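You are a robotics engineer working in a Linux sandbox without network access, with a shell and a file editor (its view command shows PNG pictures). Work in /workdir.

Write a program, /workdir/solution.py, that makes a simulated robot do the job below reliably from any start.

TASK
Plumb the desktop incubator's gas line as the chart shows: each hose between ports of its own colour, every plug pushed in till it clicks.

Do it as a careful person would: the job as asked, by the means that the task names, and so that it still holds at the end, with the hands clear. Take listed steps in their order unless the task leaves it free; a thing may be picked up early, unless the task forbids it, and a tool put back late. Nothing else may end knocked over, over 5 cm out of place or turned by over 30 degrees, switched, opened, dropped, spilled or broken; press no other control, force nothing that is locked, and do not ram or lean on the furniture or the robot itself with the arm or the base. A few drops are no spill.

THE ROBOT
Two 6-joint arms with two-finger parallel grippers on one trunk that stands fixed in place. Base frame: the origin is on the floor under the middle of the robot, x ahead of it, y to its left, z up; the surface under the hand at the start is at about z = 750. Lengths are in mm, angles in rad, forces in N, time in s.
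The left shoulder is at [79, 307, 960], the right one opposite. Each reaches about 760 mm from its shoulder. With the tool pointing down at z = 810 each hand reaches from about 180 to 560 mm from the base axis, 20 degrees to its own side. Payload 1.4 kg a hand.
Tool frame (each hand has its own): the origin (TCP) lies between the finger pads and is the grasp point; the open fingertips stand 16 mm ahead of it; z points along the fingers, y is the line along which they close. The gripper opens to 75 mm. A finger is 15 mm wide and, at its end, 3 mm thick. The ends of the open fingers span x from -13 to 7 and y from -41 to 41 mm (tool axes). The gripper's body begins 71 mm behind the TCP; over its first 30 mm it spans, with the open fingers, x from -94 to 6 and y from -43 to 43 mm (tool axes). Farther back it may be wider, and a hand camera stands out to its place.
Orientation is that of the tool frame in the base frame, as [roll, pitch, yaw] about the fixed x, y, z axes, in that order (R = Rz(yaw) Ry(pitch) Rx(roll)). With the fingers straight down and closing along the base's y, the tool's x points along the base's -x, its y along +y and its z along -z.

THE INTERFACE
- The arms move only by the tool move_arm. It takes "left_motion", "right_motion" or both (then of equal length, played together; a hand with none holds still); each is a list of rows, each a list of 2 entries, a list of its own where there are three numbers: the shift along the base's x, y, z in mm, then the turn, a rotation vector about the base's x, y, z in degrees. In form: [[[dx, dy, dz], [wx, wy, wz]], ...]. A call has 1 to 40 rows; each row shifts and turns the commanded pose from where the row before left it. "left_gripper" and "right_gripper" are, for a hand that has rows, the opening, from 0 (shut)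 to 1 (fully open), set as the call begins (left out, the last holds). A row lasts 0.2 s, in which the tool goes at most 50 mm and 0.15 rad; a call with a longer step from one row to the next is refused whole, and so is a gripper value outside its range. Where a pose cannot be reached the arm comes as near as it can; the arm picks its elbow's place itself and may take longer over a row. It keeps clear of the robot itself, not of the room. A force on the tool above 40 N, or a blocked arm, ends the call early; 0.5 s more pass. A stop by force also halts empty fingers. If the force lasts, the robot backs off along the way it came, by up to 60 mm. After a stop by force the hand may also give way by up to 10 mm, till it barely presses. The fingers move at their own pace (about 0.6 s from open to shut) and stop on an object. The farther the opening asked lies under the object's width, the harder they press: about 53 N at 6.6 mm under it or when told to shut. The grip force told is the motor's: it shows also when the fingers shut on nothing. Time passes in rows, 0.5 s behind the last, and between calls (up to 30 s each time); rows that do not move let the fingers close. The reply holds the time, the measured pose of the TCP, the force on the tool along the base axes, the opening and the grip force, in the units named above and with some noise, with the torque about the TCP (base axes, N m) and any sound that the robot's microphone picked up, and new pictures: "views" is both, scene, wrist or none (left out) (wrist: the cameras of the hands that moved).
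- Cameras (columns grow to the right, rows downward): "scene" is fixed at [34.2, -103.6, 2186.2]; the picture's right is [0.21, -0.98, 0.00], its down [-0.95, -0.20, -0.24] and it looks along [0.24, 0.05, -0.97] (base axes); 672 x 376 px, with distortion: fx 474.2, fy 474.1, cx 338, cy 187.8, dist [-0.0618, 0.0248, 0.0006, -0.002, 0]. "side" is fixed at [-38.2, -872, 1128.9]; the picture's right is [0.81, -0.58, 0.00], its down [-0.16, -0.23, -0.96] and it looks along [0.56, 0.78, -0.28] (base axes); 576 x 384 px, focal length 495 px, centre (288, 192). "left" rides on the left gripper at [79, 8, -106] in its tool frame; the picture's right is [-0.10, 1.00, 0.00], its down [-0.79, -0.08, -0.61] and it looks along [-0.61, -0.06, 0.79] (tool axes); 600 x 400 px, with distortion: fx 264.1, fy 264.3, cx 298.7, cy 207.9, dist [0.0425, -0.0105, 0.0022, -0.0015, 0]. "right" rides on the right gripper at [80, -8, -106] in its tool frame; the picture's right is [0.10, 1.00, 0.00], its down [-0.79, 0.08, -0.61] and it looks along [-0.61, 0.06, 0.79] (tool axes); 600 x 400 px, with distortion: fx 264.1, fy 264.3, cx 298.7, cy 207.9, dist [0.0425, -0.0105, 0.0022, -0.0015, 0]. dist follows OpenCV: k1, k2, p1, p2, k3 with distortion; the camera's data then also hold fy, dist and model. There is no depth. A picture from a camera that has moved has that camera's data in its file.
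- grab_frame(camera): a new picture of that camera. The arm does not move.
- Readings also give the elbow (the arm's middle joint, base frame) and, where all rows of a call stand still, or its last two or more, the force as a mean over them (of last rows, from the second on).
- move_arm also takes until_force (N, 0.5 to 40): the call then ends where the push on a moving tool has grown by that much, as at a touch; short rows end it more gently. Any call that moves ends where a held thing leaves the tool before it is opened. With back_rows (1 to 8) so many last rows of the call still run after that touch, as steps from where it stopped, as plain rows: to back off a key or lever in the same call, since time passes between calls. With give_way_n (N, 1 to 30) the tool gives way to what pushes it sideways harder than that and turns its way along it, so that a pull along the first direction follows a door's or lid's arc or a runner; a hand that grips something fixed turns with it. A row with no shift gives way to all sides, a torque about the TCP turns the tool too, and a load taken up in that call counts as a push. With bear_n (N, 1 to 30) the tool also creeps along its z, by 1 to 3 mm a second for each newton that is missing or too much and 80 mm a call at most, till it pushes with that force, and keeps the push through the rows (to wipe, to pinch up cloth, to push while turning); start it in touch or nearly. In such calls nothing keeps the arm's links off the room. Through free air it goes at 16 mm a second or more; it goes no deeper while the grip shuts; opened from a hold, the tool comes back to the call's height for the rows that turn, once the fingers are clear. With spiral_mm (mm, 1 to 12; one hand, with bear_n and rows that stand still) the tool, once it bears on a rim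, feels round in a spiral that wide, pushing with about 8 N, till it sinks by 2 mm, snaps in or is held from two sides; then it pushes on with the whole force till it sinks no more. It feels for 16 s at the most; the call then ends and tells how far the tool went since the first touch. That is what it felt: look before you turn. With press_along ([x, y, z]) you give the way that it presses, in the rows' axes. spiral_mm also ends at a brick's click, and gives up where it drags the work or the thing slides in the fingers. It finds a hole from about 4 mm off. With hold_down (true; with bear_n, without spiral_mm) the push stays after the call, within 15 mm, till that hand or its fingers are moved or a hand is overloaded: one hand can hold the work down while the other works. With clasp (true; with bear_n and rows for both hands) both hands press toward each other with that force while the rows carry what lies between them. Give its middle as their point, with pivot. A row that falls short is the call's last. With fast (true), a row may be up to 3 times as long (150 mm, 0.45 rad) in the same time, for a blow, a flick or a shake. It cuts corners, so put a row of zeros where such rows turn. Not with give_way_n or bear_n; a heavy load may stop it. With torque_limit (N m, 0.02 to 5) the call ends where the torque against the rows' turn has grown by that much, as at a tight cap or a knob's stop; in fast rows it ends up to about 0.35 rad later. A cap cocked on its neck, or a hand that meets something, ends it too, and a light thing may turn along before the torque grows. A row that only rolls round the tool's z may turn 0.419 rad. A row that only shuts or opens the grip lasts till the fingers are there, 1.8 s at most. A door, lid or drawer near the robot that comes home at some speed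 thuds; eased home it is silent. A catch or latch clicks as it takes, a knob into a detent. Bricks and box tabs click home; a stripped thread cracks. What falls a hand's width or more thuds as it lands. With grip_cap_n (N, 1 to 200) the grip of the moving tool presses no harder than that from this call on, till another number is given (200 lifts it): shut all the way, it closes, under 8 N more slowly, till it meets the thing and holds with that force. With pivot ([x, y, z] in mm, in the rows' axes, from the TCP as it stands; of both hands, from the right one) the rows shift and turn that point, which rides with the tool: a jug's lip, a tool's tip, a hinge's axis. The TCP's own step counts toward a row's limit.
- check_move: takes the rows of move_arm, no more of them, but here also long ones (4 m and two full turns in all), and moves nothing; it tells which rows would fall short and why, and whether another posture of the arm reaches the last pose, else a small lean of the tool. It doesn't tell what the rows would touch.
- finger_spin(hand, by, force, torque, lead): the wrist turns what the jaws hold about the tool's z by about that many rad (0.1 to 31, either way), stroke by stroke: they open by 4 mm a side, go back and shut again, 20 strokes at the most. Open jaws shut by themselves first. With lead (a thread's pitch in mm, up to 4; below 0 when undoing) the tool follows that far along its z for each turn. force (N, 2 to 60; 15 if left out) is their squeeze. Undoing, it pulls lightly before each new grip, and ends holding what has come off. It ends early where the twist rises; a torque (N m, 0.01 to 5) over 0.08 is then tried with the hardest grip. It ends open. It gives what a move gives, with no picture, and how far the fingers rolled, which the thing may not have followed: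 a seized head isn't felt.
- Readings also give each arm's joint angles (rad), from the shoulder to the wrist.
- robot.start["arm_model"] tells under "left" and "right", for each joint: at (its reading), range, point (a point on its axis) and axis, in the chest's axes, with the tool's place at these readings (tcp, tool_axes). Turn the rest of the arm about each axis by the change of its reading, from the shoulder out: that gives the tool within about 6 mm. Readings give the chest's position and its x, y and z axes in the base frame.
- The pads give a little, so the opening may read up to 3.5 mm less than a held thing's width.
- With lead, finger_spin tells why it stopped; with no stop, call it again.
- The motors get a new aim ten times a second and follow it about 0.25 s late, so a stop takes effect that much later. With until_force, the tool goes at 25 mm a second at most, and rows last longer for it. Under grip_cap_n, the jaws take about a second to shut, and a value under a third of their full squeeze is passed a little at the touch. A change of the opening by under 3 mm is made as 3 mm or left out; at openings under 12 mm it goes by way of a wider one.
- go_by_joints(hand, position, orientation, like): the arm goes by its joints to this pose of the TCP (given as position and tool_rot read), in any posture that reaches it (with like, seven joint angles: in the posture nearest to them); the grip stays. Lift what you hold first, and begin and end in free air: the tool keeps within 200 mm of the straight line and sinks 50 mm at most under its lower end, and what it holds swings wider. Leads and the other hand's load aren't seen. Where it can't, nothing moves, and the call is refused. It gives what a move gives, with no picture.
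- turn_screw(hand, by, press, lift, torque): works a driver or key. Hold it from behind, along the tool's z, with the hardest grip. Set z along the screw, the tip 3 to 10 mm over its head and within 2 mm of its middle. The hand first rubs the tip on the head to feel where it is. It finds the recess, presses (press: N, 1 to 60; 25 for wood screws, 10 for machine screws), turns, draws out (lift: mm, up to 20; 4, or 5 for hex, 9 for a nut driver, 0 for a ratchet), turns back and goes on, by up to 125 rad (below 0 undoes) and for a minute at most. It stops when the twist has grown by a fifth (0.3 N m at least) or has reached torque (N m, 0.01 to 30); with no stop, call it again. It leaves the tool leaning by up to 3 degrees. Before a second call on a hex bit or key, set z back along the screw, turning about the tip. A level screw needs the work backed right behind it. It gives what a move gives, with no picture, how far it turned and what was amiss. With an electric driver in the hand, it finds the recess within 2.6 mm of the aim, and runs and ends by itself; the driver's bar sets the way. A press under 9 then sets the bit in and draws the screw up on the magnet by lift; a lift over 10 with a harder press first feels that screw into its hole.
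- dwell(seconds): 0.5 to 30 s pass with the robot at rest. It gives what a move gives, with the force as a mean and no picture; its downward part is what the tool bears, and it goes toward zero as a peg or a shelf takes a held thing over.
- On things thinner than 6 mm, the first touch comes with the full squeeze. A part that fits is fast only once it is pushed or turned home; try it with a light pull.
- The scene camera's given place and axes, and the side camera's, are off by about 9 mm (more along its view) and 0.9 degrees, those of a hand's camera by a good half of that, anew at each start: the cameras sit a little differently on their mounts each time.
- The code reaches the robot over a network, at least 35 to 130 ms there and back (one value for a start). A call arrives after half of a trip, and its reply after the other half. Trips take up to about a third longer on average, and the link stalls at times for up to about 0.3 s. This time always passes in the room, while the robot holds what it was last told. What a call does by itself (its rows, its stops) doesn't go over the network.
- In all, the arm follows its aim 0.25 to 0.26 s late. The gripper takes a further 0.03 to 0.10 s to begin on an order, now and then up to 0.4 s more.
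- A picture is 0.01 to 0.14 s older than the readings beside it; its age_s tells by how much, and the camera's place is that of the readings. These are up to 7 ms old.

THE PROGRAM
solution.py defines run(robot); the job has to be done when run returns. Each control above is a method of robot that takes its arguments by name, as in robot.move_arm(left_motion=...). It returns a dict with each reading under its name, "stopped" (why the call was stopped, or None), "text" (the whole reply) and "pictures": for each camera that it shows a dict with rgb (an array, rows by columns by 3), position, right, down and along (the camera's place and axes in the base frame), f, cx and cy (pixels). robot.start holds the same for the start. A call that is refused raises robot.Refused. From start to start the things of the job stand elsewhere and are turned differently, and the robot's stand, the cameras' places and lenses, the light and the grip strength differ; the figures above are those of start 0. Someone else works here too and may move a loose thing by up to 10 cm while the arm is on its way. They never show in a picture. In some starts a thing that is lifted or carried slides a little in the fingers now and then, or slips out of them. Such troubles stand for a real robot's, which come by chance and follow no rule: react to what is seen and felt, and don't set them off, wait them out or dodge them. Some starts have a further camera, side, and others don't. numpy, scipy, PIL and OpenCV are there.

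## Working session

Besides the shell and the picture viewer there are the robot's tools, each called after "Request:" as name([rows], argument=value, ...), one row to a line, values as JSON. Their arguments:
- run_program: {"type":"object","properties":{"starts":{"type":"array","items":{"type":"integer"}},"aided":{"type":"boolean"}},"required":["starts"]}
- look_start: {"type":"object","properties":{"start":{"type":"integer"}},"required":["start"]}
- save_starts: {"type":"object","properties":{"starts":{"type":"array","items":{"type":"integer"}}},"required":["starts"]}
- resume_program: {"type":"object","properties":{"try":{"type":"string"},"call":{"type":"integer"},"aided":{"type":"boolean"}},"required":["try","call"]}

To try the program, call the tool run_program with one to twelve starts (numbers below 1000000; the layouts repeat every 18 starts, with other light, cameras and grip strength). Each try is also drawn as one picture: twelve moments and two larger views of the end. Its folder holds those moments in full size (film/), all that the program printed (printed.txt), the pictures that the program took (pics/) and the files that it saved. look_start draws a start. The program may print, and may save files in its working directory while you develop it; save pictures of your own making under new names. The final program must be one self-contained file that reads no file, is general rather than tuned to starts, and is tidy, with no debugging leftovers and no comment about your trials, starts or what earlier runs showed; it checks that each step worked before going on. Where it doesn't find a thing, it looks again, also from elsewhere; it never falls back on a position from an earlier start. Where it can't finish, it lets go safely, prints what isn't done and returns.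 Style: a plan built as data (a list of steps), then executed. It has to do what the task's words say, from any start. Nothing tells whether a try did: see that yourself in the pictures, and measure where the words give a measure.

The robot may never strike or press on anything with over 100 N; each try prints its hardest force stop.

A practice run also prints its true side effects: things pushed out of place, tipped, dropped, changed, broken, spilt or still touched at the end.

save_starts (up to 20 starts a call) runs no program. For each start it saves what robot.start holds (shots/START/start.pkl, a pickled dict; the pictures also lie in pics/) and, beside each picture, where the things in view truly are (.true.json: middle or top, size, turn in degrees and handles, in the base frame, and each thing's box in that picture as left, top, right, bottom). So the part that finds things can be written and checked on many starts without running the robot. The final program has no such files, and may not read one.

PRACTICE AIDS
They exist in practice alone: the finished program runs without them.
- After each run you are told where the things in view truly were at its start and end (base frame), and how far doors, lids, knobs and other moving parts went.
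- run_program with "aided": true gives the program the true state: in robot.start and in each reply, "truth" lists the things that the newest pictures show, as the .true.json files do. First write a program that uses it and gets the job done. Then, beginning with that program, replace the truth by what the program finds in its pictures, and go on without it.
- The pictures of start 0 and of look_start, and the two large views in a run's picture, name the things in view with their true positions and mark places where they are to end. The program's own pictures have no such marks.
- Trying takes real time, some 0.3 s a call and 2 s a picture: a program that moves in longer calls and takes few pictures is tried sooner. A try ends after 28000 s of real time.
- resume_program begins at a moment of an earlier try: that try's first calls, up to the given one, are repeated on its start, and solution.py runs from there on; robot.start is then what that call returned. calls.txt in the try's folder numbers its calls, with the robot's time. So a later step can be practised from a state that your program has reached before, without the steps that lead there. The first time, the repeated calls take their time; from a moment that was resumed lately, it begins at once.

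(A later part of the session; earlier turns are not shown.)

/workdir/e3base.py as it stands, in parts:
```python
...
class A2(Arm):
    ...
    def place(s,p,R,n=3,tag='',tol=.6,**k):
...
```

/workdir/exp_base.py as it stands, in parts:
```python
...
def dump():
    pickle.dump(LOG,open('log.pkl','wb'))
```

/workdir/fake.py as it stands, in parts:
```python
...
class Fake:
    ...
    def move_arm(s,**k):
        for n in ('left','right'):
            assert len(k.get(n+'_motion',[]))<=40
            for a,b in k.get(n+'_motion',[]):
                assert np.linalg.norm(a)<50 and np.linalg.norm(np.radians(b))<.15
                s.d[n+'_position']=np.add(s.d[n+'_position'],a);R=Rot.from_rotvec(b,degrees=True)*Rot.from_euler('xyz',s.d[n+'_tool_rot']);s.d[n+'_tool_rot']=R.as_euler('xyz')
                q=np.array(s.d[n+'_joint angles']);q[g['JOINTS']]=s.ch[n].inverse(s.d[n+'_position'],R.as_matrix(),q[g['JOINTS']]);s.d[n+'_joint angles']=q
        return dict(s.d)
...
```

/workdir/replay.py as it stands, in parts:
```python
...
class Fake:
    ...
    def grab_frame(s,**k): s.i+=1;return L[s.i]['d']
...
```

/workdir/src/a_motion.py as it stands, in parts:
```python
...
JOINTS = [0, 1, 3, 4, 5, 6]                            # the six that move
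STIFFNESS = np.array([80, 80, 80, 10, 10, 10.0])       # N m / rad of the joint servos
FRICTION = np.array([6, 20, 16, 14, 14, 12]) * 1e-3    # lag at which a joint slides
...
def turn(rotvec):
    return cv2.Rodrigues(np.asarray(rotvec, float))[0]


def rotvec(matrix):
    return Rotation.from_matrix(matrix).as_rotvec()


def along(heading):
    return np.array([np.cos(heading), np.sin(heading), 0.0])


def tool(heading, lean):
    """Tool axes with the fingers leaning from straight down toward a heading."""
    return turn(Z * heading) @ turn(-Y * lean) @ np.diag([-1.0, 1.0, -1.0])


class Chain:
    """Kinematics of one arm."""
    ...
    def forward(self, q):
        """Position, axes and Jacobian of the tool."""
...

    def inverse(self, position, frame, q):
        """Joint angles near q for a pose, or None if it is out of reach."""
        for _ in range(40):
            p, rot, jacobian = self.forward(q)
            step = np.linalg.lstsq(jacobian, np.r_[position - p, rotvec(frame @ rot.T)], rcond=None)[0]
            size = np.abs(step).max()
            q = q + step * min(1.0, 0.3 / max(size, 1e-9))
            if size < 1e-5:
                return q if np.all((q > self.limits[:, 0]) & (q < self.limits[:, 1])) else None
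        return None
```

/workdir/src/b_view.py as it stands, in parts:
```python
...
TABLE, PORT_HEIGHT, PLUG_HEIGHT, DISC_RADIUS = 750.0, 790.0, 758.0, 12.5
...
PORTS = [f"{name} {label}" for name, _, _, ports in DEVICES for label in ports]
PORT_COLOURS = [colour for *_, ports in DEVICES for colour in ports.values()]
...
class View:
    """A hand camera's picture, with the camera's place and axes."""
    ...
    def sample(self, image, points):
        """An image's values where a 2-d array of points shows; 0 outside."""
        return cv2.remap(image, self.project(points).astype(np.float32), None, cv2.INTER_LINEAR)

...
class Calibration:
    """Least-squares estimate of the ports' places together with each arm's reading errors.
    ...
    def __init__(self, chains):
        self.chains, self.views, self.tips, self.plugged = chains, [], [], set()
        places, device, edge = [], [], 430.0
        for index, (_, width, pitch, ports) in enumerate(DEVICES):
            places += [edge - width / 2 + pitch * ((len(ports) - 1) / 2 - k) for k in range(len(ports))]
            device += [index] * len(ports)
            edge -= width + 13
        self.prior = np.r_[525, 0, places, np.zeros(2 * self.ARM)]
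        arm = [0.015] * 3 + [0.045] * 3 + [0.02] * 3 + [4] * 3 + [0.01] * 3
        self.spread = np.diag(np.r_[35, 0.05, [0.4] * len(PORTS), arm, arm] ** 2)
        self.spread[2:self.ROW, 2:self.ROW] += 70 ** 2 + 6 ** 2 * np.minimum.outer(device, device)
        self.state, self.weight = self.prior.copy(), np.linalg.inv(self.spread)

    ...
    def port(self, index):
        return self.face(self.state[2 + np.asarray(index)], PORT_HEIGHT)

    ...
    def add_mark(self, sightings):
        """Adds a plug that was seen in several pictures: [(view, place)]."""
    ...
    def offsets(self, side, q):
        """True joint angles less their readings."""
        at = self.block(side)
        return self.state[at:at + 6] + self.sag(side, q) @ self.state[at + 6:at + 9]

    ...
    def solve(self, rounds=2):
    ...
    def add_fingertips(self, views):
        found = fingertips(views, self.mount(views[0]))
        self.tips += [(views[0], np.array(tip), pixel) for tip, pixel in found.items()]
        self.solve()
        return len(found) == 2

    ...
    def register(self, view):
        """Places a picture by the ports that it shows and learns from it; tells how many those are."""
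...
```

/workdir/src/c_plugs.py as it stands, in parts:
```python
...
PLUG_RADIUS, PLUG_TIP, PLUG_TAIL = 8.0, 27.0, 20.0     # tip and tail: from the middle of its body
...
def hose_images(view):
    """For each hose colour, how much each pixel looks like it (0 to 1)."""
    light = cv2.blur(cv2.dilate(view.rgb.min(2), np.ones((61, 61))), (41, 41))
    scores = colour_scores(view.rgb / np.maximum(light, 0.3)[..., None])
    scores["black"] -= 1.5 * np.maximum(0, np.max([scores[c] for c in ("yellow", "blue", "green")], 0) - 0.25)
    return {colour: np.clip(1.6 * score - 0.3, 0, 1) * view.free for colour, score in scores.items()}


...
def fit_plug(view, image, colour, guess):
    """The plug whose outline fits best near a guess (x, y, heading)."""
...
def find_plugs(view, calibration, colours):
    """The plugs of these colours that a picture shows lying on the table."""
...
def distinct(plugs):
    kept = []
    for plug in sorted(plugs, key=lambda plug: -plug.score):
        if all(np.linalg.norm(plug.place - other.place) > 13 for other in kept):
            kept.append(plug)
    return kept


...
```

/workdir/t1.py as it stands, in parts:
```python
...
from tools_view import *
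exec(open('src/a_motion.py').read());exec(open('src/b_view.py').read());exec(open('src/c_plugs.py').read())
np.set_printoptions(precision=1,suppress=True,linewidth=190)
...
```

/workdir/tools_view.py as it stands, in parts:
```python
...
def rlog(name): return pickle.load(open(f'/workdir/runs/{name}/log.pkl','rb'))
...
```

```bash
cd /workdir && python3 - <<'EOF'
s=open('src/b_view.py').read()
s=s.replace('''        self.prior = np.r_[525, 0, places, np.zeros(2 * self.ARM)]
        arm = [0.015] * 3 + [0.045] * 3 + [0.02] * 3 + [4] * 3 + [0.01] * 3
''','''        self.prior = np.r_[525, 0, places, ([0] * 6 + [0, -0.003, -0.017] + [0] * 6) * 2]
        arm = [0.015] * 3 + [0.045] * 3 + [0.008] * 3 + [4] * 3 + [0.01] * 3
''')
open('src/b_view.py','w').write(s)
EOF
cat > src/d_arm.py <<'EOF'


# ---------------------------------------------------------------- moving

class Unreachable(Exception):
    pass


class Arm:
    """One arm, steered by joint angles on top of the relative rows that the robot takes."""

    def __init__(self, robot, side, calibration, arms):
        self.robot, self.side, self.calibration, self.arms = robot, side, calibration, arms
        self.chain, self.sign = calibration.chains[side], 1 if side == "left" else -1
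        self.play = np.zeros(6)
        self.read(robot.start, True)

    def read(self, reply, anew):
        """Takes in a reply; after a stop the robot's command starts anew from where the arm is."""
        self.reply, self.gap = reply, reply[f"{self.side}_finger_gap"]
        rough = np.array(reply[f"{self.side}_joint angles"])[JOINTS]
        frame = Rotation.from_euler("xyz", reply[f"{self.side}_tool_rot"]).as_matrix()
        exact = self.chain.inverse(np.array(reply[f"{self.side}_position"]), frame, rough, free=True)
        self.q = rough if exact is None else exact
        if anew:
            self.aim, self.command = self.q, self.chain.forward(self.q)[:2]

    def errors(self, q):
        return self.calibration.offsets(self.side, q) + self.play

    def pose(self):
        """Where the tool truly is."""
        return self.chain.forward(self.q + self.errors(self.q))[:2]

    def joints(self, position, frame, near=None):
        """The readings at which the tool truly has this pose."""
        q = self.chain.inverse(position, frame, self.q if near is None else near)
        if q is None:
            raise Unreachable
        return q - self.errors(q)

    def spring(self, q, point, force):
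        """How far the joints' aim must lead for a point of the tool to push with this force."""
        _, frame, jacobian = self.chain.forward(q + self.errors(q))
        return jacobian.T @ np.r_[force, np.cross(frame @ point, force)] / 1000 / STIFFNESS

    def follow(self, path, grip=None, fast=False, **options):
        """Sends the joints' aim along a path, one row or more for each of its points."""
        rows, longest = [], np.array([44, 0.13]) * (3 if fast else 1)
        for q in path:
            way = [self.chain.forward(w)[:2] for w in np.linspace(self.aim, q, 5)]
            steps = [(np.linalg.norm(b[0] - a[0]), np.linalg.norm(rotvec(b[1] @ a[1].T))) for a, b in zip(way, way[1:])]
            for w in np.linspace(self.aim, q, int((4 * np.array(steps) / longest).max()) + 2)[1:]:
                position, frame, _ = self.chain.forward(w)
                shift = np.round(position - self.command[0], 1)
                swing = np.round(np.degrees(rotvec(frame @ self.command[1].T)), 1)
                self.command = self.command[0] + shift, turn(np.radians(swing)) @ self.command[1]
                rows.append([shift.tolist(), swing.tolist()])
            self.aim = q
        if grip is not None:
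            options[f"{self.side}_gripper"] = grip
        if fast:
            options["fast"] = True
        for first in range(0, len(rows), 40):
            reply = self.robot.move_arm(**{f"{self.side}_motion": rows[first:first + 40]}, **options)
            for arm in self.arms.values():
                arm.read(reply, bool(reply["stopped"]))
            if reply["stopped"]:
                break
        return reply

    def line(self, poses, step):
        """Joint angles along straight lines from the tool's pose through these poses."""
        (position, frame), path = self.pose(), [self.q]
        for goal, goal_frame in poses:
            swing = rotvec(goal_frame @ frame.T)
            count = int(max(np.linalg.norm(goal - position) / step, np.linalg.norm(swing) / 0.11)) + 1
            for t in np.linspace(0, 1, count + 1)[1:]:
                path.append(self.joints(position + (goal - position) * t, turn(swing * t) @ frame, path[-1]))
            position, frame = goal, goal_frame
        return path

    def go(self, *poses, step=35, **options):
        """Moves through poses, leading each joint by the lag that its friction causes."""
        path = np.array(self.line(poses, step))
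        lag, led = np.clip(self.aim - self.q, -FRICTION, FRICTION), []
        for before, q in zip(path, path[1:]):
            lag = np.clip(lag + 4 * (q - before), -FRICTION, FRICTION)
            led.append(q + lag)
        return self.follow(led + led[-1:], **options)

    def grip(self, opening):
        return self.follow([self.aim] * 4, grip=opening)

    def view(self):
        """The picture that came with the last reply, or a new one."""
        if self.side not in self.reply.get("pictures", {}):
            self.reply = {**self.reply, **self.robot.grab_frame(camera=self.side)}
        return View(self.reply, self.side, self.q)

    def look(self):
        """A picture, placed by the ports in it; the arm's own place is corrected likewise."""
        view = self.view()
        self.calibration.register(view)
        self.play = self.calibration.pose(view)
        return view
EOF
python3 - <<'EOF'
s=open('/workdir/src/a_motion.py').read()
s=s.replace('def inverse(self, position, frame, q):','def inverse(self, position, frame, q, free=False):')
s=s.replace('return q if np.all(','return q if free or np.all(')
open('/workdir/src/a_motion.py','w').write(s)
EOF
python3 - <<'EOF'
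import sys;sys.path.insert(0,'/workdir')
import os;os.chdir('/workdir')
from t1 import *
L=rlog('007_start0');print(L[6]['d'].keys());print(L[6]['d']['text'][:600])
L=rlog('012_start5');ch={n:Chain(L[0]['d'],n) for n in('left','right')};print(ch['left'].limits.round(2).tolist())
for l in L[1:]:
    n='left' if 'left_motion' in l['k'] else 'right';d=l['d']
    q=ch[n].inverse(np.array(d[n+'_position']),Rotation.from_euler('xyz',d[n+'_tool_rot']).as_matrix(),np.array(d[n+'_joint angles'])[JOINTS]);print(n[0],1000*(l['aim']-q))
EOF
```

```text
dict_keys(['stopped', 'text', 'taken', 'truth', 'pictures'])
taken
[[-2.58, 3.02], [-1.54, 2.06], [0.03, 3.05], [-1.54, 1.54], [0.03, 3.11], [-2.06, 2.06]]
l [  9.   18.  -27.3  -0.   -8.4  12.6]
r [  1.7  10.3  -6.    0.2 -15.1 -10.8]
l [  8.6 -20.   10.3 -15.5  -7.4  12.1]
l [ -3.3  -7.   -3.2 -13.7   2.4  14.3]
l [  0.5  17.8 -22.9  21.5   9.6  16. ]
l [ -4.9   1.9  15.8 -27.1  17.   13.9]
l [ -8.9 -24.7 -16.1 -17.6 -16.6 -18.5]
l [  2.1  18.4 -25.7  22.9 -17.3 -16.6]
l [ -1.6  19.3   6.5 -19.7  13.6  19.6]
l [ -0.6  27.3 -31.2  26.3  11.6   7.8]
l [ -1.3 -19.8 -24.2  24.4 -10.6  15.3]
l [ -4.3  15.3 -17.7  17.5   0.4 -19.9]
r [ 13.2 -27.4  28.8 -20.9 -12.7  11.5]
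r [  9.2  -9.3   9.4 -14.5  -1.4  24.8]
r [ 10.8  12.1 -11.5   5.    4.   22.3]
r [ -7.2  -4.    6.9 -21.5  19.8   9. ]
r [ -4.9 -24.5 -23.2 -17.1 -13.6 -16.7]
r [ -0.1  15.7 -12.2  13.6 -21.5 -24.6]
r [  7.2  13.   17.5 -17.2  19.9  22.1]
r [ -0.1  26.5 -26.7  16.7  13.5   8.3]
r [ -7.6 -22.4 -14.9  15.5  -7.3  11.1]
r [ -4.6  13.3 -20.1  20.2  -5.7 -18.2]
```

```bash
cd /workdir && cat > src/e_job.py <<'EOF'


# ---------------------------------------------------------------- the job

CHART = [("gas OUT", "filter IN"), ("filter OUT", "splitter IN"), ("splitter TEST", "gas check IN"),
         ("splitter A", "humidifier A IN"), ("splitter B", "humidifier B IN"),
         ("humidifier A OUT", "incubator A"), ("humidifier B OUT", "incubator B")]
COLOURS = ["black", "yellow", "blue", "green"]
LEAN = np.radians(32)                   # keeps the gripper off the devices and its camera off the table
FINGERTIP = np.array([6, 0, 16.0])      # tool frame
STRADDLE = 0.42                         # opening with which the fingers go round a plug
SURE = 0.77                             # least score of a plug
SURVEY = [(290, 420, 980, 0, 0), (290, 250, 980, 0, 0), (290, 80, 980, 0, 0),
          (420, 150, 900, 20, 35), (430, 130, 920, 0, 35), (430, 350, 920, -25, 35)]


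class Failed(Exception):
    pass


class Job:
    def __init__(self, robot):
        self.robot = robot
        self.calibration = Calibration({side: Chain(robot.start, side) for side in ("left", "right")})
        self.arms, self.plugs, self.busy = {}, [], None
        for side in ("left", "right"):
            self.arms[side] = Arm(robot, side, self.calibration, self.arms)
        self.peak = 0

    def park(self, arm):
        position, frame = arm.pose()
        poses = [(position + [-20, 0, 900 - position[2]], frame)] if position[2] < 880 else []
        arm.go(*poses, (np.array([300, arm.sign * 430, 985.0]), tool(0, 0)), grip=1)

    def use(self, arm):
        if self.busy not in (None, arm):
            self.park(self.busy)
        self.busy = arm
        return arm

    def survey(self):
        views = []
        for arm in self.arms.values():
            self.park(arm)
        for arm in self.arms.values():
            self.use(arm)
            taken = []
            for x, y, z, heading, lean in SURVEY:
                arm.go((np.array([x, arm.sign * y, z], float), tool(arm.sign * np.radians(heading), np.radians(lean))), views="wrist")
                taken.append(arm.view())
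            self.calibration.add_fingertips(taken)
            for k in (4, 3, 5, 2, 1, 0):
                self.calibration.register(taken[k])
            views += taken
        groups = []
        for view in views:
            self.calibration.pose(view)
            for plug in find_plugs(view, self.calibration, COLOURS):
                if plug.score > 0.82:
                    near = [g for g in groups if g[0][1].colour == plug.colour and abs(g[0][1].heading - plug.heading) < 0.25
                            and np.linalg.norm(np.mean([p.place for _, p in g], 0) - plug.place) < 25]
                    if not near:
                        groups.append([(view, plug)])
                    elif len(near) == 1:
                        near[0].append((view, plug))
        for group in groups:
            if 1 < len(group) == len({view for view, _ in group}):
                self.calibration.add_mark([(view, plug.place) for view, plug in group])
        self.calibration.solve(4)
        for view in views:
            self.calibration.pose(view)
        self.plugs = distinct([p for view in views for p in find_plugs(view, self.calibration, COLOURS) if p.score > SURE])
        note("survey", len(self.plugs), self.calibration.state[:3])

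    def notice(self, view):
        """Brings the list of loose plugs up to date with a picture; returns those that it shows."""
        found = [plug for plug in find_plugs(view, self.calibration, COLOURS) if plug.score > SURE]
        self.plugs = found + [old for old in self.plugs if not shows(view, old)
                              and all(np.linalg.norm(old.place - new.place) > 13 for new in found)]
        return found

    def overview(self, y, arm=None):
        arm = self.use(arm or (self.busy if self.busy.sign * y > -60 else self.arms["left" if y > 0 else "right"]))
        position, frame = arm.pose()
        poses = [(position + [-20, 0, 880 - position[2]], frame)] if position[2] < 860 else []
        arm.go(*poses, (np.array([300, arm.sign * np.clip(arm.sign * y, 20, 450), 975.0]), tool(0, 0)), grip=1, views="wrist")
        view = arm.look()
        self.notice(view)
        return view

    def grasp_pose(self, plug):
        frame = tool(plug.heading, LEAN)
        return plug.place - PLUG_RADIUS * Z - along(plug.heading) - frame @ FINGERTIP, frame

    def port_pose(self, port):
        frame = tool(self.calibration.heading, LEAN)
        return self.calibration.port(port) - 30 * along(self.calibration.heading), frame

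    def reaches(self, arm, position, frame):
        q = arm.chain.inverse(position, frame, arm.chain.rest)
        return q is not None and np.all((q > arm.chain.limits[:, 0] + 0.08) & (q < arm.chain.limits[:, 1] - 0.08))

    def nearest(self, found, plug, reach):
        found = [p for p in found if p.colour == plug.colour and np.linalg.norm(p.place - plug.place) < reach]
        return min(found, key=lambda p: np.linalg.norm(p.place - plug.place), default=None)

    def pick(self, arm, plug):
        """Takes a plug from the table; returns where its tip is in the tool frame."""
        self.use(arm)
        position, frame = self.grasp_pose(plug)
        back = along(plug.heading)
        arm.go((position - 35 * back + 110 * Z, frame), (position - 15 * back + 50 * Z, frame), grip=STRADDLE, views="wrist")
        seen = self.nearest(self.notice(arm.look()), plug, 25)
        if seen is None:
            raise Failed("the plug is not where it was")
        note(" pre", seen.place - plug.place, round(seen.score, 2))
        plug = seen
        position, frame = self.grasp_pose(plug)
        bias = np.zeros(3)
        for _ in range(3):
            arm.go((position + bias - 8 * back + 22 * Z, frame), (position + bias, frame), step=6)
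            arm.follow([arm.aim + arm.spring(arm.q, FINGERTIP, -2.5 * Z)] * 2, views="wrist")
            view = arm.look()
            seen = fit_plug(view, hose_images(view)[plug.colour], plug.colour, np.r_[plug.place[:2], plug.heading])
            if seen.score > 0.6:
                position, frame = self.grasp_pose(seen)
            miss = arm.pose()[0] - position
            note(" straddle", seen.place - plug.place, round(seen.score, 2), "miss", turn(-Z * plug.heading) @ miss, len(view.seen))
            if abs(miss @ back) < 3 and np.linalg.norm(miss[:2]) < 5:
                break
            bias[:2] -= 0.8 * miss[:2]
        plug = seen if seen.score > 0.6 else plug
        arm.grip(0)
        position, frame = arm.pose()
        middle = (plug.place - position) @ frame
        middle[1], level = 0, frame.T @ Z
        middle += level * (PLUG_RADIUS - (middle - FINGERTIP) @ level)
        axis = np.cross(Y, level) / np.linalg.norm(np.cross(Y, level))
        axis *= np.sign(axis @ frame.T @ along(plug.heading))
        note(" gap", arm.gap, middle, axis)
        self.plugs = [p for p in self.plugs if np.linalg.norm(p.place - plug.place) > 13]
        if not 12 < arm.gap < 17.5:
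            arm.grip(STRADDLE)
            raise Failed("the fingers missed the plug")
        arm.go((position - 8 * back + 25 * Z, frame), (position - 20 * back + 70 * Z, frame), step=12)
        return middle + PLUG_TIP * axis

    def land(self, arm, tip, goal, frame):
        """Runs the held plug's tip up against the front; returns where it came to rest."""
        ahead = along(self.calibration.heading)
        end = arm.joints(goal + 2 * ahead - frame @ tip, frame)
        way = end - arm.joints(goal - 12 * ahead - frame @ tip, frame)
        begin, lag = end - np.sign(way) * np.maximum(np.abs(way), 0.015), FRICTION * np.sign(way)
        press = arm.spring(end, tip, 2.5 * ahead)
        arm.follow([begin - lag] * 3 + list(np.linspace(begin, end, 6) + lag) + [end + lag + k * press for k in (0.5, 1, 1, 1)])
        position, frame = arm.pose()
        return position + frame @ tip

    def push(self, arm, tip):
        """Pushes the landed plug home, harder each time; tells whether it clicked."""
        ahead = along(self.calibration.heading)
        position, frame = arm.pose()
        q = arm.joints(position + 4 * ahead, frame)
        spring = arm.spring(q, tip, ahead)
        for peak in [p for p in (21, 28, 34) if p >= self.peak]:
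            reply = arm.follow([q + force * spring for force in (4, 8, 12, 16, peak, peak, 12, 2, 0)], fast=True)
            position, frame = arm.pose()
            note("  push", peak, reply.get("heard"), reply["stopped"], position + frame @ tip - self.goal)
            if "snap" in str(reply.get("heard")):
                self.peak = peak
                return True
        return False

    def insert(self, arm, tip, port):
        ahead, across = along(self.calibration.heading), along(self.calibration.heading + np.pi / 2)
        frame = tool(self.calibration.heading, LEAN)
        stand = self.calibration.port(port) - 22 * ahead - frame @ tip
        arm.go((stand - 25 * ahead + 35 * Z, frame), (stand, frame), step=25, views="wrist")
        view = arm.look()
        note(" stand", len(view.seen), 1000 * arm.play, arm.gap)
        bias = np.zeros(3)
        for up, left in ((0, 0), (3.5, 0), (-3.5, 0), (0, 3.5), (0, -3.5), (7, 0), (-7, 0)):
            self.goal = self.calibration.port(port)
            goal = self.goal + up * Z + left * across
            for _ in range(4):
                miss = self.land(arm, tip, goal + bias, frame) - goal
                note("  land", up, left, miss)
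                miss -= ahead * (miss @ ahead)
                if np.linalg.norm(miss) < 1.3:
                    break
                bias -= 0.6 * miss
            if arm.gap < 10:
                raise Failed("the plug slipped out")
            if self.push(arm, tip):
                self.calibration.plugged.add(port)
                arm.grip(STRADDLE)
                position, frame = arm.pose()
                arm.go((position - 10 * ahead + 35 * Z, frame), step=8)
                return
        arm.go((stand - 60 * ahead - 25 * Z, frame), step=12)
        arm.grip(STRADDLE)
        raise Failed("the plug did not click")

    def seat(self, plug, port):
        arms = [arm for arm in self.arms.values() if self.reaches(arm, *self.port_pose(port)) and self.reaches(arm, *self.grasp_pose(plug))]
        if not arms:
            raise Failed("out of reach")
        arm = max(arms, key=lambda arm: arm.sign * (plug.place[1] + self.calibration.port(port)[1]))
        note(PORTS[port], arm.side, plug.place[:2], round(np.degrees(plug.heading)), "t", arm.reply["t"])
        self.insert(arm, self.pick(arm, plug), port)

    def connect(self, first, second):
        ports = [PORTS.index(first), PORTS.index(second)]
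        colour = PORT_COLOURS[ports[0]]
        loose = sorted([p for p in self.plugs if p.colour == colour], key=lambda p: -p.place[1])
        self.overview(np.mean([p.place[1] for p in loose[:2]]))
        loose = sorted([p for p in self.plugs if p.colour == colour], key=lambda p: -p.place[1])
        self.seat(loose[0], ports[0])
        self.overview((loose[1].place[1] + self.calibration.port(ports[0])[1]) / 2)
        rest = [p for p in self.plugs if p.colour == colour and all(np.linalg.norm(p.place - o.place) > 10 for o in loose[2:])]
        self.seat(min(rest, key=lambda p: np.linalg.norm(p.place - loose[1].place)), ports[1])


def run(robot):
    job = Job(robot)
    plan = [(job.survey,)] + [(job.connect, *ports) for ports in CHART]
    for action, *arguments in plan:
        try:
            action(*arguments)
        except (Failed, Unreachable, ValueError, IndexError) as error:
            print("not done:", *arguments, repr(error))
    job.park(job.busy)
EOF
cat >> src/c_plugs.py <<'EOF'


def shows(view, plug):
    """Whether the picture has a clear sight of the place of a plug."""
    x, y = np.mgrid[-20:21:10, -20:21:10]
    points = plug.place + np.stack([x, y, 0 * x], -1)
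    distance = np.linalg.norm(plug.place - view.place)
    return distance < min(480, 3 * (view.place[2] - PLUG_HEIGHT)) and view.sample(view.free, points).min() > 0.99
EOF
cat > src/dev.py <<'EOF'


# ---- development only
import pickle as _pickle, traceback as _tb
np.set_printoptions(precision=1, suppress=True, linewidth=170)
LOG, NOTES = [], []
def note(*a):
    NOTES.append(f"[{len(LOG)-1}] " + " ".join(str(x) for x in a))
class _Spy:
    def __init__(s, r): s._r = r; s.start = r.start; s.Refused = r.Refused; LOG.append(dict(call='start', d=r.start))
    def __getattr__(s, n):
        def f(**k):
            d = getattr(s._r, n)(**k); LOG.append(dict(call=n, k=k, d=d))
            if d.get('stopped'): note('STOP', d['stopped'])
            return d
        return f
_run = run
def run(robot):
    try: _run(_Spy(robot))
    except Exception: print(_tb.format_exc()[-700:])
    finally:
        open('notes.txt', 'w').write("\n".join(NOTES) + "\n")
        _pickle.dump(LOG, open('log.pkl', 'wb'))
EOF
cat > build.sh <<'EOF'
#!/bin/sh
cd /workdir && cat src/a_motion.py src/b_view.py src/c_plugs.py src/d_arm.py src/e_job.py src/dev.py > solution.py && python3 -m py_compile solution.py
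EOF
chmod +x build.sh && ./build.sh && python3 - <<'EOF'
import sys;sys.path.insert(0,'/workdir')
import os;os.chdir('/workdir')
from t1 import *
L=rlog('012_start5');ch={n:Chain(L[0]['d'],n) for n in('left','right')}
c=ch['left']
for P in [(300,430,985,0,0),(300,20,975,0,0),(300,450,975,0,0),(500,-50,800,0,32),(520,500,800,0,32),(330,100,765,-45,32),(330,100,765,45,32)]:
    print(P,c.inverse(np.array(P[:3],float),tool(np.radians(P[3]),np.radians(P[4])),c.rest))
EOF
```

```text
(300, 430, 985, 0, 0) [-0.4  0.2  1.6  1.3  1.6 -0.4]
(300, 20, 975, 0, 0) [0.8 0.5 1.2 1.4 1.6 0.8]
(300, 450, 975, 0, 0) [-0.5  0.2  1.6  1.3  1.6 -0.5]
(500, -50, 800, 0, 32) [0.7 1.  1.  0.6 1.9 0.7]
(520, 500, 800, 0, 32) [-0.5  0.7  1.6  0.3  1.3 -0.4]
(330, 100, 765, -45, 32) [ 0.6  0.4  2.5 -0.2  1.5 -0.1]
(330, 100, 765, 45, 32) [0.8 0.5 2.1 0.5 2.1 1.6]
```

Request:
run_program(starts=[0,3,7])

```text
start 0: the program ran to its end; ended at 381 s after 164 calls; force stops 0; side effects: none; picture: runs/013_start0/film.png
truly, at the start (base frame, mm): black gas hose middle [296.0, 367.0, 753.0]; black hose plug middle [410.0, 384.0, 758.0], turned -97.0 degrees; black hose plug middle [404.0, 325.0, 758.0], turned -97.0 degrees; black gas hose middle [252.0, 131.0, 753.0]; black hose plug middle [361.0, 94.0, 758.0], turned -124.0 degrees; black hose plug middle [328.0, 44.0, 758.0], turned -124.0 degrees; yellow gas hose middle [349.0, 232.0, 753.0]; yellow hose plug middle [465.0, 207.0, 758.0], turned -117.0 degrees; yellow hose plug middle [438.0, 153.0, 758.0], turned -117.0 degrees; blue gas hose middle [349.0, -29.0, 753.0]; blue hose plug middle [467.0, -14.0, 758.0], turned -97.0 degrees; blue hose plug middle [460.0, -74.0, 758.0], turned -97.0 degrees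; green gas hose middle [255.0, -294.0, 753.0]; green hose plug middle [360.0, -246.0, 758.0], turned -80.0 degrees; green hose plug middle [370.0, -305.0, 758.0], turned -80.0 degrees; blue gas hose middle [330.0, -429.0, 753.0]
truly, at the end (base frame, mm): black gas hose middle [376.0, 318.0, 770.0]; black hose plug middle [485.0, 355.0, 789.0], turned -90.0 degrees; black hose plug middle [486.0, 278.0, 790.0], turned -90.0 degrees; black gas hose middle [342.0, 183.0, 762.0]; black hose plug middle [485.0, 222.0, 789.0], turned -91.0 degrees; black hose plug middle [346.0, 29.0, 758.0], turned -165.0 degrees; yellow gas hose middle [349.0, 231.0, 753.0]; yellow hose plug middle [464.0, 206.0, 758.0], turned -118.0 degrees; yellow hose plug middle [438.0, 153.0, 758.0], turned -117.0 degrees; blue gas hose middle [380.0, -26.0, 772.0]; blue hose plug middle [486.0, 67.0, 790.0], turned -90.0 degrees; blue hose plug middle [486.0, -123.0, 790.0], turned -90.0 degrees; green gas hose middle [376.0, -240.0, 765.0]; green hose plug middle [457.0, -150.0, 758.0], turned -49.0 degrees; green hose plug middle [486.0, -229.0, 790.0], turned -90.0 degrees; blue gas hose middle [386.0, -267.0, 771.0]
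not done: filter OUT splitter IN Failed('the plug is not where it was')
not done: splitter TEST gas check IN Failed('the fingers missed the plug')
not done: humidifier B OUT incubator B Failed('the plug is not where it was')

start 3: the program ran to its end; ended at 547 s after 223 calls; force stops 1, the hardest at 40 N; side effects: none; picture: runs/013_start3/film.png
truly, at the start (base frame, mm): black gas hose middle [311.0, 493.0, 753.0]; black hose plug middle [421.0, 457.0, 758.0], turned -123.0 degrees; black hose plug middle [388.0, 407.0, 758.0], turned -123.0 degrees; black gas hose middle [378.0, 204.0, 753.0]; black hose plug middle [497.0, 225.0, 758.0], turned -116.0 degrees; black hose plug middle [471.0, 171.0, 758.0], turned -116.0 degrees; yellow gas hose middle [310.0, 250.0, 753.0]; yellow hose plug middle [412.0, 311.0, 758.0], turned -73.0 degrees; yellow hose plug middle [429.0, 254.0, 758.0], turned -74.0 degrees; blue gas hose middle [342.0, 51.0, 753.0]; blue hose plug middle [445.0, 109.0, 758.0], turned -75.0 degrees; blue hose plug middle [460.0, 51.0, 758.0], turned -75.0 degrees; green gas hose middle [257.0, -201.0, 752.0]; green hose plug middle [355.0, -140.0, 758.0], turned -73.0 degrees; green hose plug middle [373.0, -198.0, 759.0], turned -74.0 degrees; blue gas hose middle [396.0, -284.0, 753.0]
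truly, at the end (base frame, mm): black gas hose middle [426.0, 417.0, 772.0]; black hose plug middle [536.0, 455.0, 790.0], turned -90.0 degrees; black hose plug middle [535.0, 378.0, 791.0], turned -90.0 degrees; black gas hose middle [438.0, 252.0, 772.0]; black hose plug middle [536.0, 322.0, 790.0], turned -90.0 degrees; black hose plug middle [536.0, 260.0, 790.0], turned -90.0 degrees; yellow gas hose middle [426.0, 191.0, 763.0]; yellow hose plug middle [536.0, 213.0, 790.0], turned -89.0 degrees; yellow hose plug middle [501.0, 265.0, 758.0], turned -32.0 degrees; blue gas hose middle [430.0, 73.0, 772.0]; blue hose plug middle [536.0, 167.0, 790.0], turned -89.0 degrees; blue hose plug middle [535.0, -23.0, 790.0], turned -91.0 degrees; green gas hose middle [414.0, -5.0, 765.0]; green hose plug middle [532.0, 119.0, 789.0], turned -88.0 degrees; green hose plug middle [405.0, -198.0, 759.0], turned -176.0 degrees; blue gas hose middle [403.0, -164.0, 765.0]
not done: splitter TEST gas check IN ValueError('min() iterable argument is empty')
not done: splitter B humidifier B IN Failed('the plug did not click')
not done: humidifier A OUT incubator A Failed('the plug is not where it was')

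start 7: the program ran to its end; ended at 484 s after 200 calls; force stops 1, the hardest at 40 N; side effects: none; picture: runs/013_start7/film.png
truly, at the start (base frame, mm): black gas hose middle [364.0, 514.0, 753.0]; black hose plug middle [480.0, 517.0, 758.0], turned -104.0 degrees; black hose plug middle [465.0, 459.0, 758.0], turned -104.0 degrees; black gas hose middle [355.0, 227.0, 753.0]; black hose plug middle [466.0, 261.0, 758.0], turned -88.0 degrees; black hose plug middle [468.0, 201.0, 758.0], turned -88.0 degrees; yellow gas hose middle [315.0, 383.0, 753.0]; yellow hose plug middle [432.0, 363.0, 758.0], turned -115.0 degrees; yellow hose plug middle [407.0, 308.0, 758.0], turned -115.0 degrees; blue gas hose middle [299.0, 29.0, 753.0]; blue hose plug middle [374.0, 123.0, 758.0], turned -55.0 degrees; blue hose plug middle [406.0, 77.0, 758.0], turned -50.0 degrees; green gas hose middle [368.0, 23.0, 755.0]; green hose plug middle [482.0, 3.0, 758.0], turned -117.0 degrees; green hose plug middle [457.0, -53.0, 758.0], turned -116.0 degrees; blue gas hose middle [412.0, -414.0, 753.0]
truly, at the end (base frame, mm): black gas hose middle [426.0, 467.0, 770.0]; black hose plug middle [536.0, 505.0, 789.0], turned -90.0 degrees; black hose plug middle [536.0, 428.0, 790.0], turned -90.0 degrees; black gas hose middle [448.0, 294.0, 779.0]; black hose plug middle [533.0, 371.0, 790.0], turned -86.0 degrees; black hose plug middle [535.0, 310.0, 789.0], turned -89.0 degrees; yellow gas hose middle [375.0, 207.0, 754.0]; yellow hose plug middle [467.0, 269.0, 758.0], turned -79.0 degrees; yellow hose plug middle [497.0, 223.0, 758.0], turned -71.0 degrees; blue gas hose middle [439.0, 139.0, 771.0]; blue hose plug middle [536.0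, 217.0, 790.0], turned -89.0 degrees; blue hose plug middle [535.0, 28.0, 790.0], turned -93.0 degrees; green gas hose middle [414.0, 87.0, 767.0]; green hose plug middle [536.0, 170.0, 790.0], turned -89.0 degrees; green hose plug middle [452.0, -52.0, 758.0], turned -144.0 degrees; blue gas hose middle [399.0, -86.0, 764.0]
not done: splitter TEST gas check IN Failed('the plug did not click')
not done: humidifier A OUT incubator A Failed('the plug is not where it was')
not done: humidifier B OUT incubator B Failed('the plug is not where it was')
```

```bash
cd /workdir && cut -c1-150 runs/013_start0/notes.txt
```

```text
[15] survey 14 [509.5   0.  357.9]
[17] gas OUT left [412.8 386.8] -6 t 36.5
[18]  pre [ 0.9 -0.2  0. ] 0.88
[20]  straddle [-5.5  1.7  0. ] 0.5 miss [-4.2 -0.8  0.9] 1
[22]  straddle [-5.5  3.9  0. ] 0.49 miss [-3.  -1.4  1.2] 1
[24]  straddle [-5.5  2.4  0. ] 0.52 miss [-1.4 -0.2  1.3] 1
[25]  gap 15.1 [ 0.4  0.  10. ] [-0.9  0.   0.5]
[27]  stand 3 [-0.5  1.   1.   1.1  0.3 -0.2] 15.0
[28]   land 0 0 [-0.5 -0.5 -0.2]
[29]   push 21 None None [ 1.5  0.5 -0.1]
[30]   push 28 snap None [ 6.2 -0.7  0.2]
[33] filter IN left [463.8 296.4] -7 t 70.2
[34]  pre [ 0.8 -0.2  0. ] 0.88
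[36]  straddle [-2.5 -0.4  0. ] 0.67 miss [-0.3 -0.3  0.5] 2
[37]  gap 15.0 [1.  0.  9.7] [-0.9  0.   0.5]
[39]  stand 5 [ 1.5 -0.2  0.8  1.2 -2.3 -1.6] 15.0
[40]   land 0 0 [-4.6 -0.5 -4. ]
[41]   land 0 0 [-3.6  0.3  0.6]
[42]   push 28 None None [ 0.  -0.6  0.7]
[43] STOP stopped in row 8 (left hand): the arm was blocked; the commanded pose is now the measured one
[43]   push 34 snap stopped in row 8 (left hand): the arm was blocked; the commanded pose is now the measured one [5.9 0.6 3. ]
[46] filter OUT left [365.1  96.5] -34 t 100.2
[47]  pre [0.7 2.8 0. ] 0.91
[49]  straddle [-5.5  4.8  0. ] 0.75 miss [10.1  2.7  0.1] 1
[51]  straddle [-1.7  0.9  0. ] 0.67 miss [-12.4   3.2   0.4] 2
[53]  straddle [-0.1  0.1  0. ] 0.73 miss [ 3.2 -4.6  0.9] 2
[54]  gap 15.0 [4.4 0.  7.6] [-0.8  0.   0.5]
[56]  stand 6 [ 1.7  0.6  0.5  0.7 -1.4 -2.1] 15.0
[57]   land 0 0 [-3.5 -1.1 -4.9]
[58]   land 0 0 [-1.7  0.7  2.1]
[59]   land 0 0 [-1.7  0.4  1.9]
[60]   land 0 0 [-1.6  0.6  1.9]
[61] STOP stopped in row 8 (left hand): the arm was blocked; the commanded pose is now the measured one
[61]   push 34 snap stopped in row 8 (left hand): the arm was blocked; the commanded pose is now the measured one [7.1 0.9 4.2]
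[64] splitter IN left [340.4  50.9] -75 t 143.2
[66] splitter TEST left [469.2 211.2] -23 t 151.8
[67]  pre [-0.3 -0.1  0. ] 0.79
[69]  straddle [-0.9  1.2  0. ] 0.74 miss [-8.9  1.6 13.5] 3
[71]  straddle [-0.4  0.3  0. ] 0.75 miss [-10.    2.5  12.5] 3
[73]  straddle [-0.1  0.8  0. ] 0.78 miss [-10.5   2.4  12.1] 1
[74]  gap 7.8 [-9.   0.2 14.6] [-0.9  0.   0.4]
[76] splitter A left [472.4 -12. ] -7 t 172.8
[77]  pre [-1.4  1.1  0. ] 1.0
[79]  straddle [-2.5  0.4  0. ] 0.93 miss [ 9.7 -0.3  0.1] 4
[81]  straddle [-2.5  0.5  0. ] 0.82 miss [-3.4  0.6  0.2] 4
[83]  straddle [-2.5  0.4  0. ] 0.87 miss [ 0.4 -0.9  0.1] 4
[84]  gap 15.1 [1.3 0.  9.5] [-0.8  0.   0.5]
[86]  stand 6 [ 0.6 -0.3  1.5  2.4 -1.3 -1.2] 15.0
[87]   land 0 0 [-1.6  1.3  0.3]
[88]   land 0 0 [-1.4  1.2  0.2]
[89] STOP stopped in row 8 (left hand): the arm was blocked; the commanded pose is now the measured one
[89]   push 34 snap stopped in row 8 (left hand): the arm was blocked; the commanded pose is now the measured one [6.8 1.5 1.3]
[92] humidifier A IN right [462.  -67.5] -24 t 208.3
[94]  pre [-0.   0.8  0. ] 0.98
[96]  straddle [-1.2  0.8  0. ] 0.9 miss [0.4 0.6 0.6] 3
[97]  gap 14.7 [ 1.3 -0.   9.5] [-0.8  0.   0.5]
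[99]  stand 6 [ 0.1 -1.5  1.4  3.1  1.7 -0.5] 14.7
[100]   land 0 0 [-2.8  3.  -1.1]
[101]   land 0 0 [-1.8 -0.9  1. ]
[102]   land 0 0 [-1.4 -0.7  1. ]
[103] STOP stopped in row 8 (right hand): the arm was blocked; the commanded pose is now the measured one
[103]   push 34 snap stopped in row 8 (right hand): the arm was blocked; the commanded pose is now the measured one [ 7.4 -0.7  2.3]
[106] splitter B right [ 442.4 -233.7] 9 t 244.3
[107]  pre [-0.3 -0.7  0. ] 0.98
[109]  straddle [-2.1 -0.5  0. ] 0.92 miss [6.3 0.1 0.3] 3
[111]  straddle [-2.8 -0.8  0. ] 0.94 miss [-2.  -1.3 -0.2] 2
[112]  gap 15.0 [-0.6 -0.  10.7] [-0.8  0.   0.5]
[114]  stand 6 [ 0.1  3.7 -0.2 -1.1  2.6 -2.2] 14.8
[115]   land 0 0 [-2.5 -0.7  0.5]
[116] STOP stopped in row 9 (right hand): the arm was blocked; the commanded pose is now the measured one
[116]   push 34 snap stopped in row 9 (right hand): the arm was blocked; the commanded pose is now the measured one [ 6.4 -1.4  1.5]
[119] humidifier B IN right [ 379.4 -243.6] 29 t 274.5
[120]  pre [-0.6 -1.4  0. ] 0.91
[122]  straddle [-1.7 -0.9  0. ] 0.92 miss [ 6.9 -3.3 -0.5] 3
[124]  straddle [-2.  -0.8  0. ] 0.94 miss [-5.3  0.9 -0.8] 2
[126]  straddle [-2.  -0.8  0. ] 0.93 miss [ 2.5 -2.5 -0.8] 2
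[127]  gap 15.0 [ 3.4 -0.   8.2] [-0.8  0.   0.5]
[129]  stand 5 [ 0.5 -1.4  0.9  1.7 -1.5 -0.7] 15.0
[130]   land 0 0 [-1.6 -0.2  0.1]
[131] STOP stopped in row 8 (right hand): the arm was blocked; the commanded pose is now the measured one
[131]   push 34 snap stopped in row 8 (right hand): the arm was blocked; the commanded pose is now the measured one [ 6.9 -0.2  2.2]
[134] humidifier A OUT right [ 451.  -440.4] -21 t 308.1
[135]  pre [0.8 0.8 0. ] 1.0
[137]  straddle [-1.2  0.4  0. ] 0.95 miss [ 6.8  3.4 -0.3] 2
[139]  straddle [-2.5  0.   0. ] 0.95 miss [-0.6  4.5 -0.2] 2
[140]  gap 14.8 [ 0.2 -0.  10.2] [-0.8  0.   0.5]
[142]  stand 4 [ 0.3 -0.7  1.   1.9  0.4 -1.7] 14.8
[143]   land 0 0 [-1.6 -0.1 -0.4]
[144] STOP stopped in row 8 (right hand): the arm was blocked; the commanded pose is now the measured one
[144]   push 34 snap stopped in row 8 (right hand): the arm was blocked; the commanded pose is now the measured one [ 7.7 -0.7  1.8]
[147] incubator A right [ 396.4 -377. ] -57 t 338.6
[148]  pre [1.2 0.6 0. ] 0.99
[150]  straddle [-3.2  3.6  0. ] 0.94 miss [ 1.8  6.4 -1.3] 0
[152]  straddle [-3.2  2.8  0. ] 0.96 miss [-6.8 -3.5 -1.4] 0
[154]  straddle [-2.4  2.5  0. ] 0.92 miss [ 2.   2.4 -1.2] 0
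[155]  gap 14.8 [2.8 0.  8.6] [-0.8  0.   0.5]
[157]  stand 4 [-2.4 -0.4  0.6  1.6 -0.8  3.9] 14.8
[158]   land 0 0 [-1.8  0.5 -0.2]
[159] STOP stopped in row 8 (right hand): the arm was blocked; the commanded pose is now the measured one
[159]   push 34 snap stopped in row 8 (right hand): the arm was blocked; the commanded pose is now the measured one [7.1 0.9 2.3]
[162] humidifier B OUT right [ 462.4 -151.5] 41 t 373.4
```

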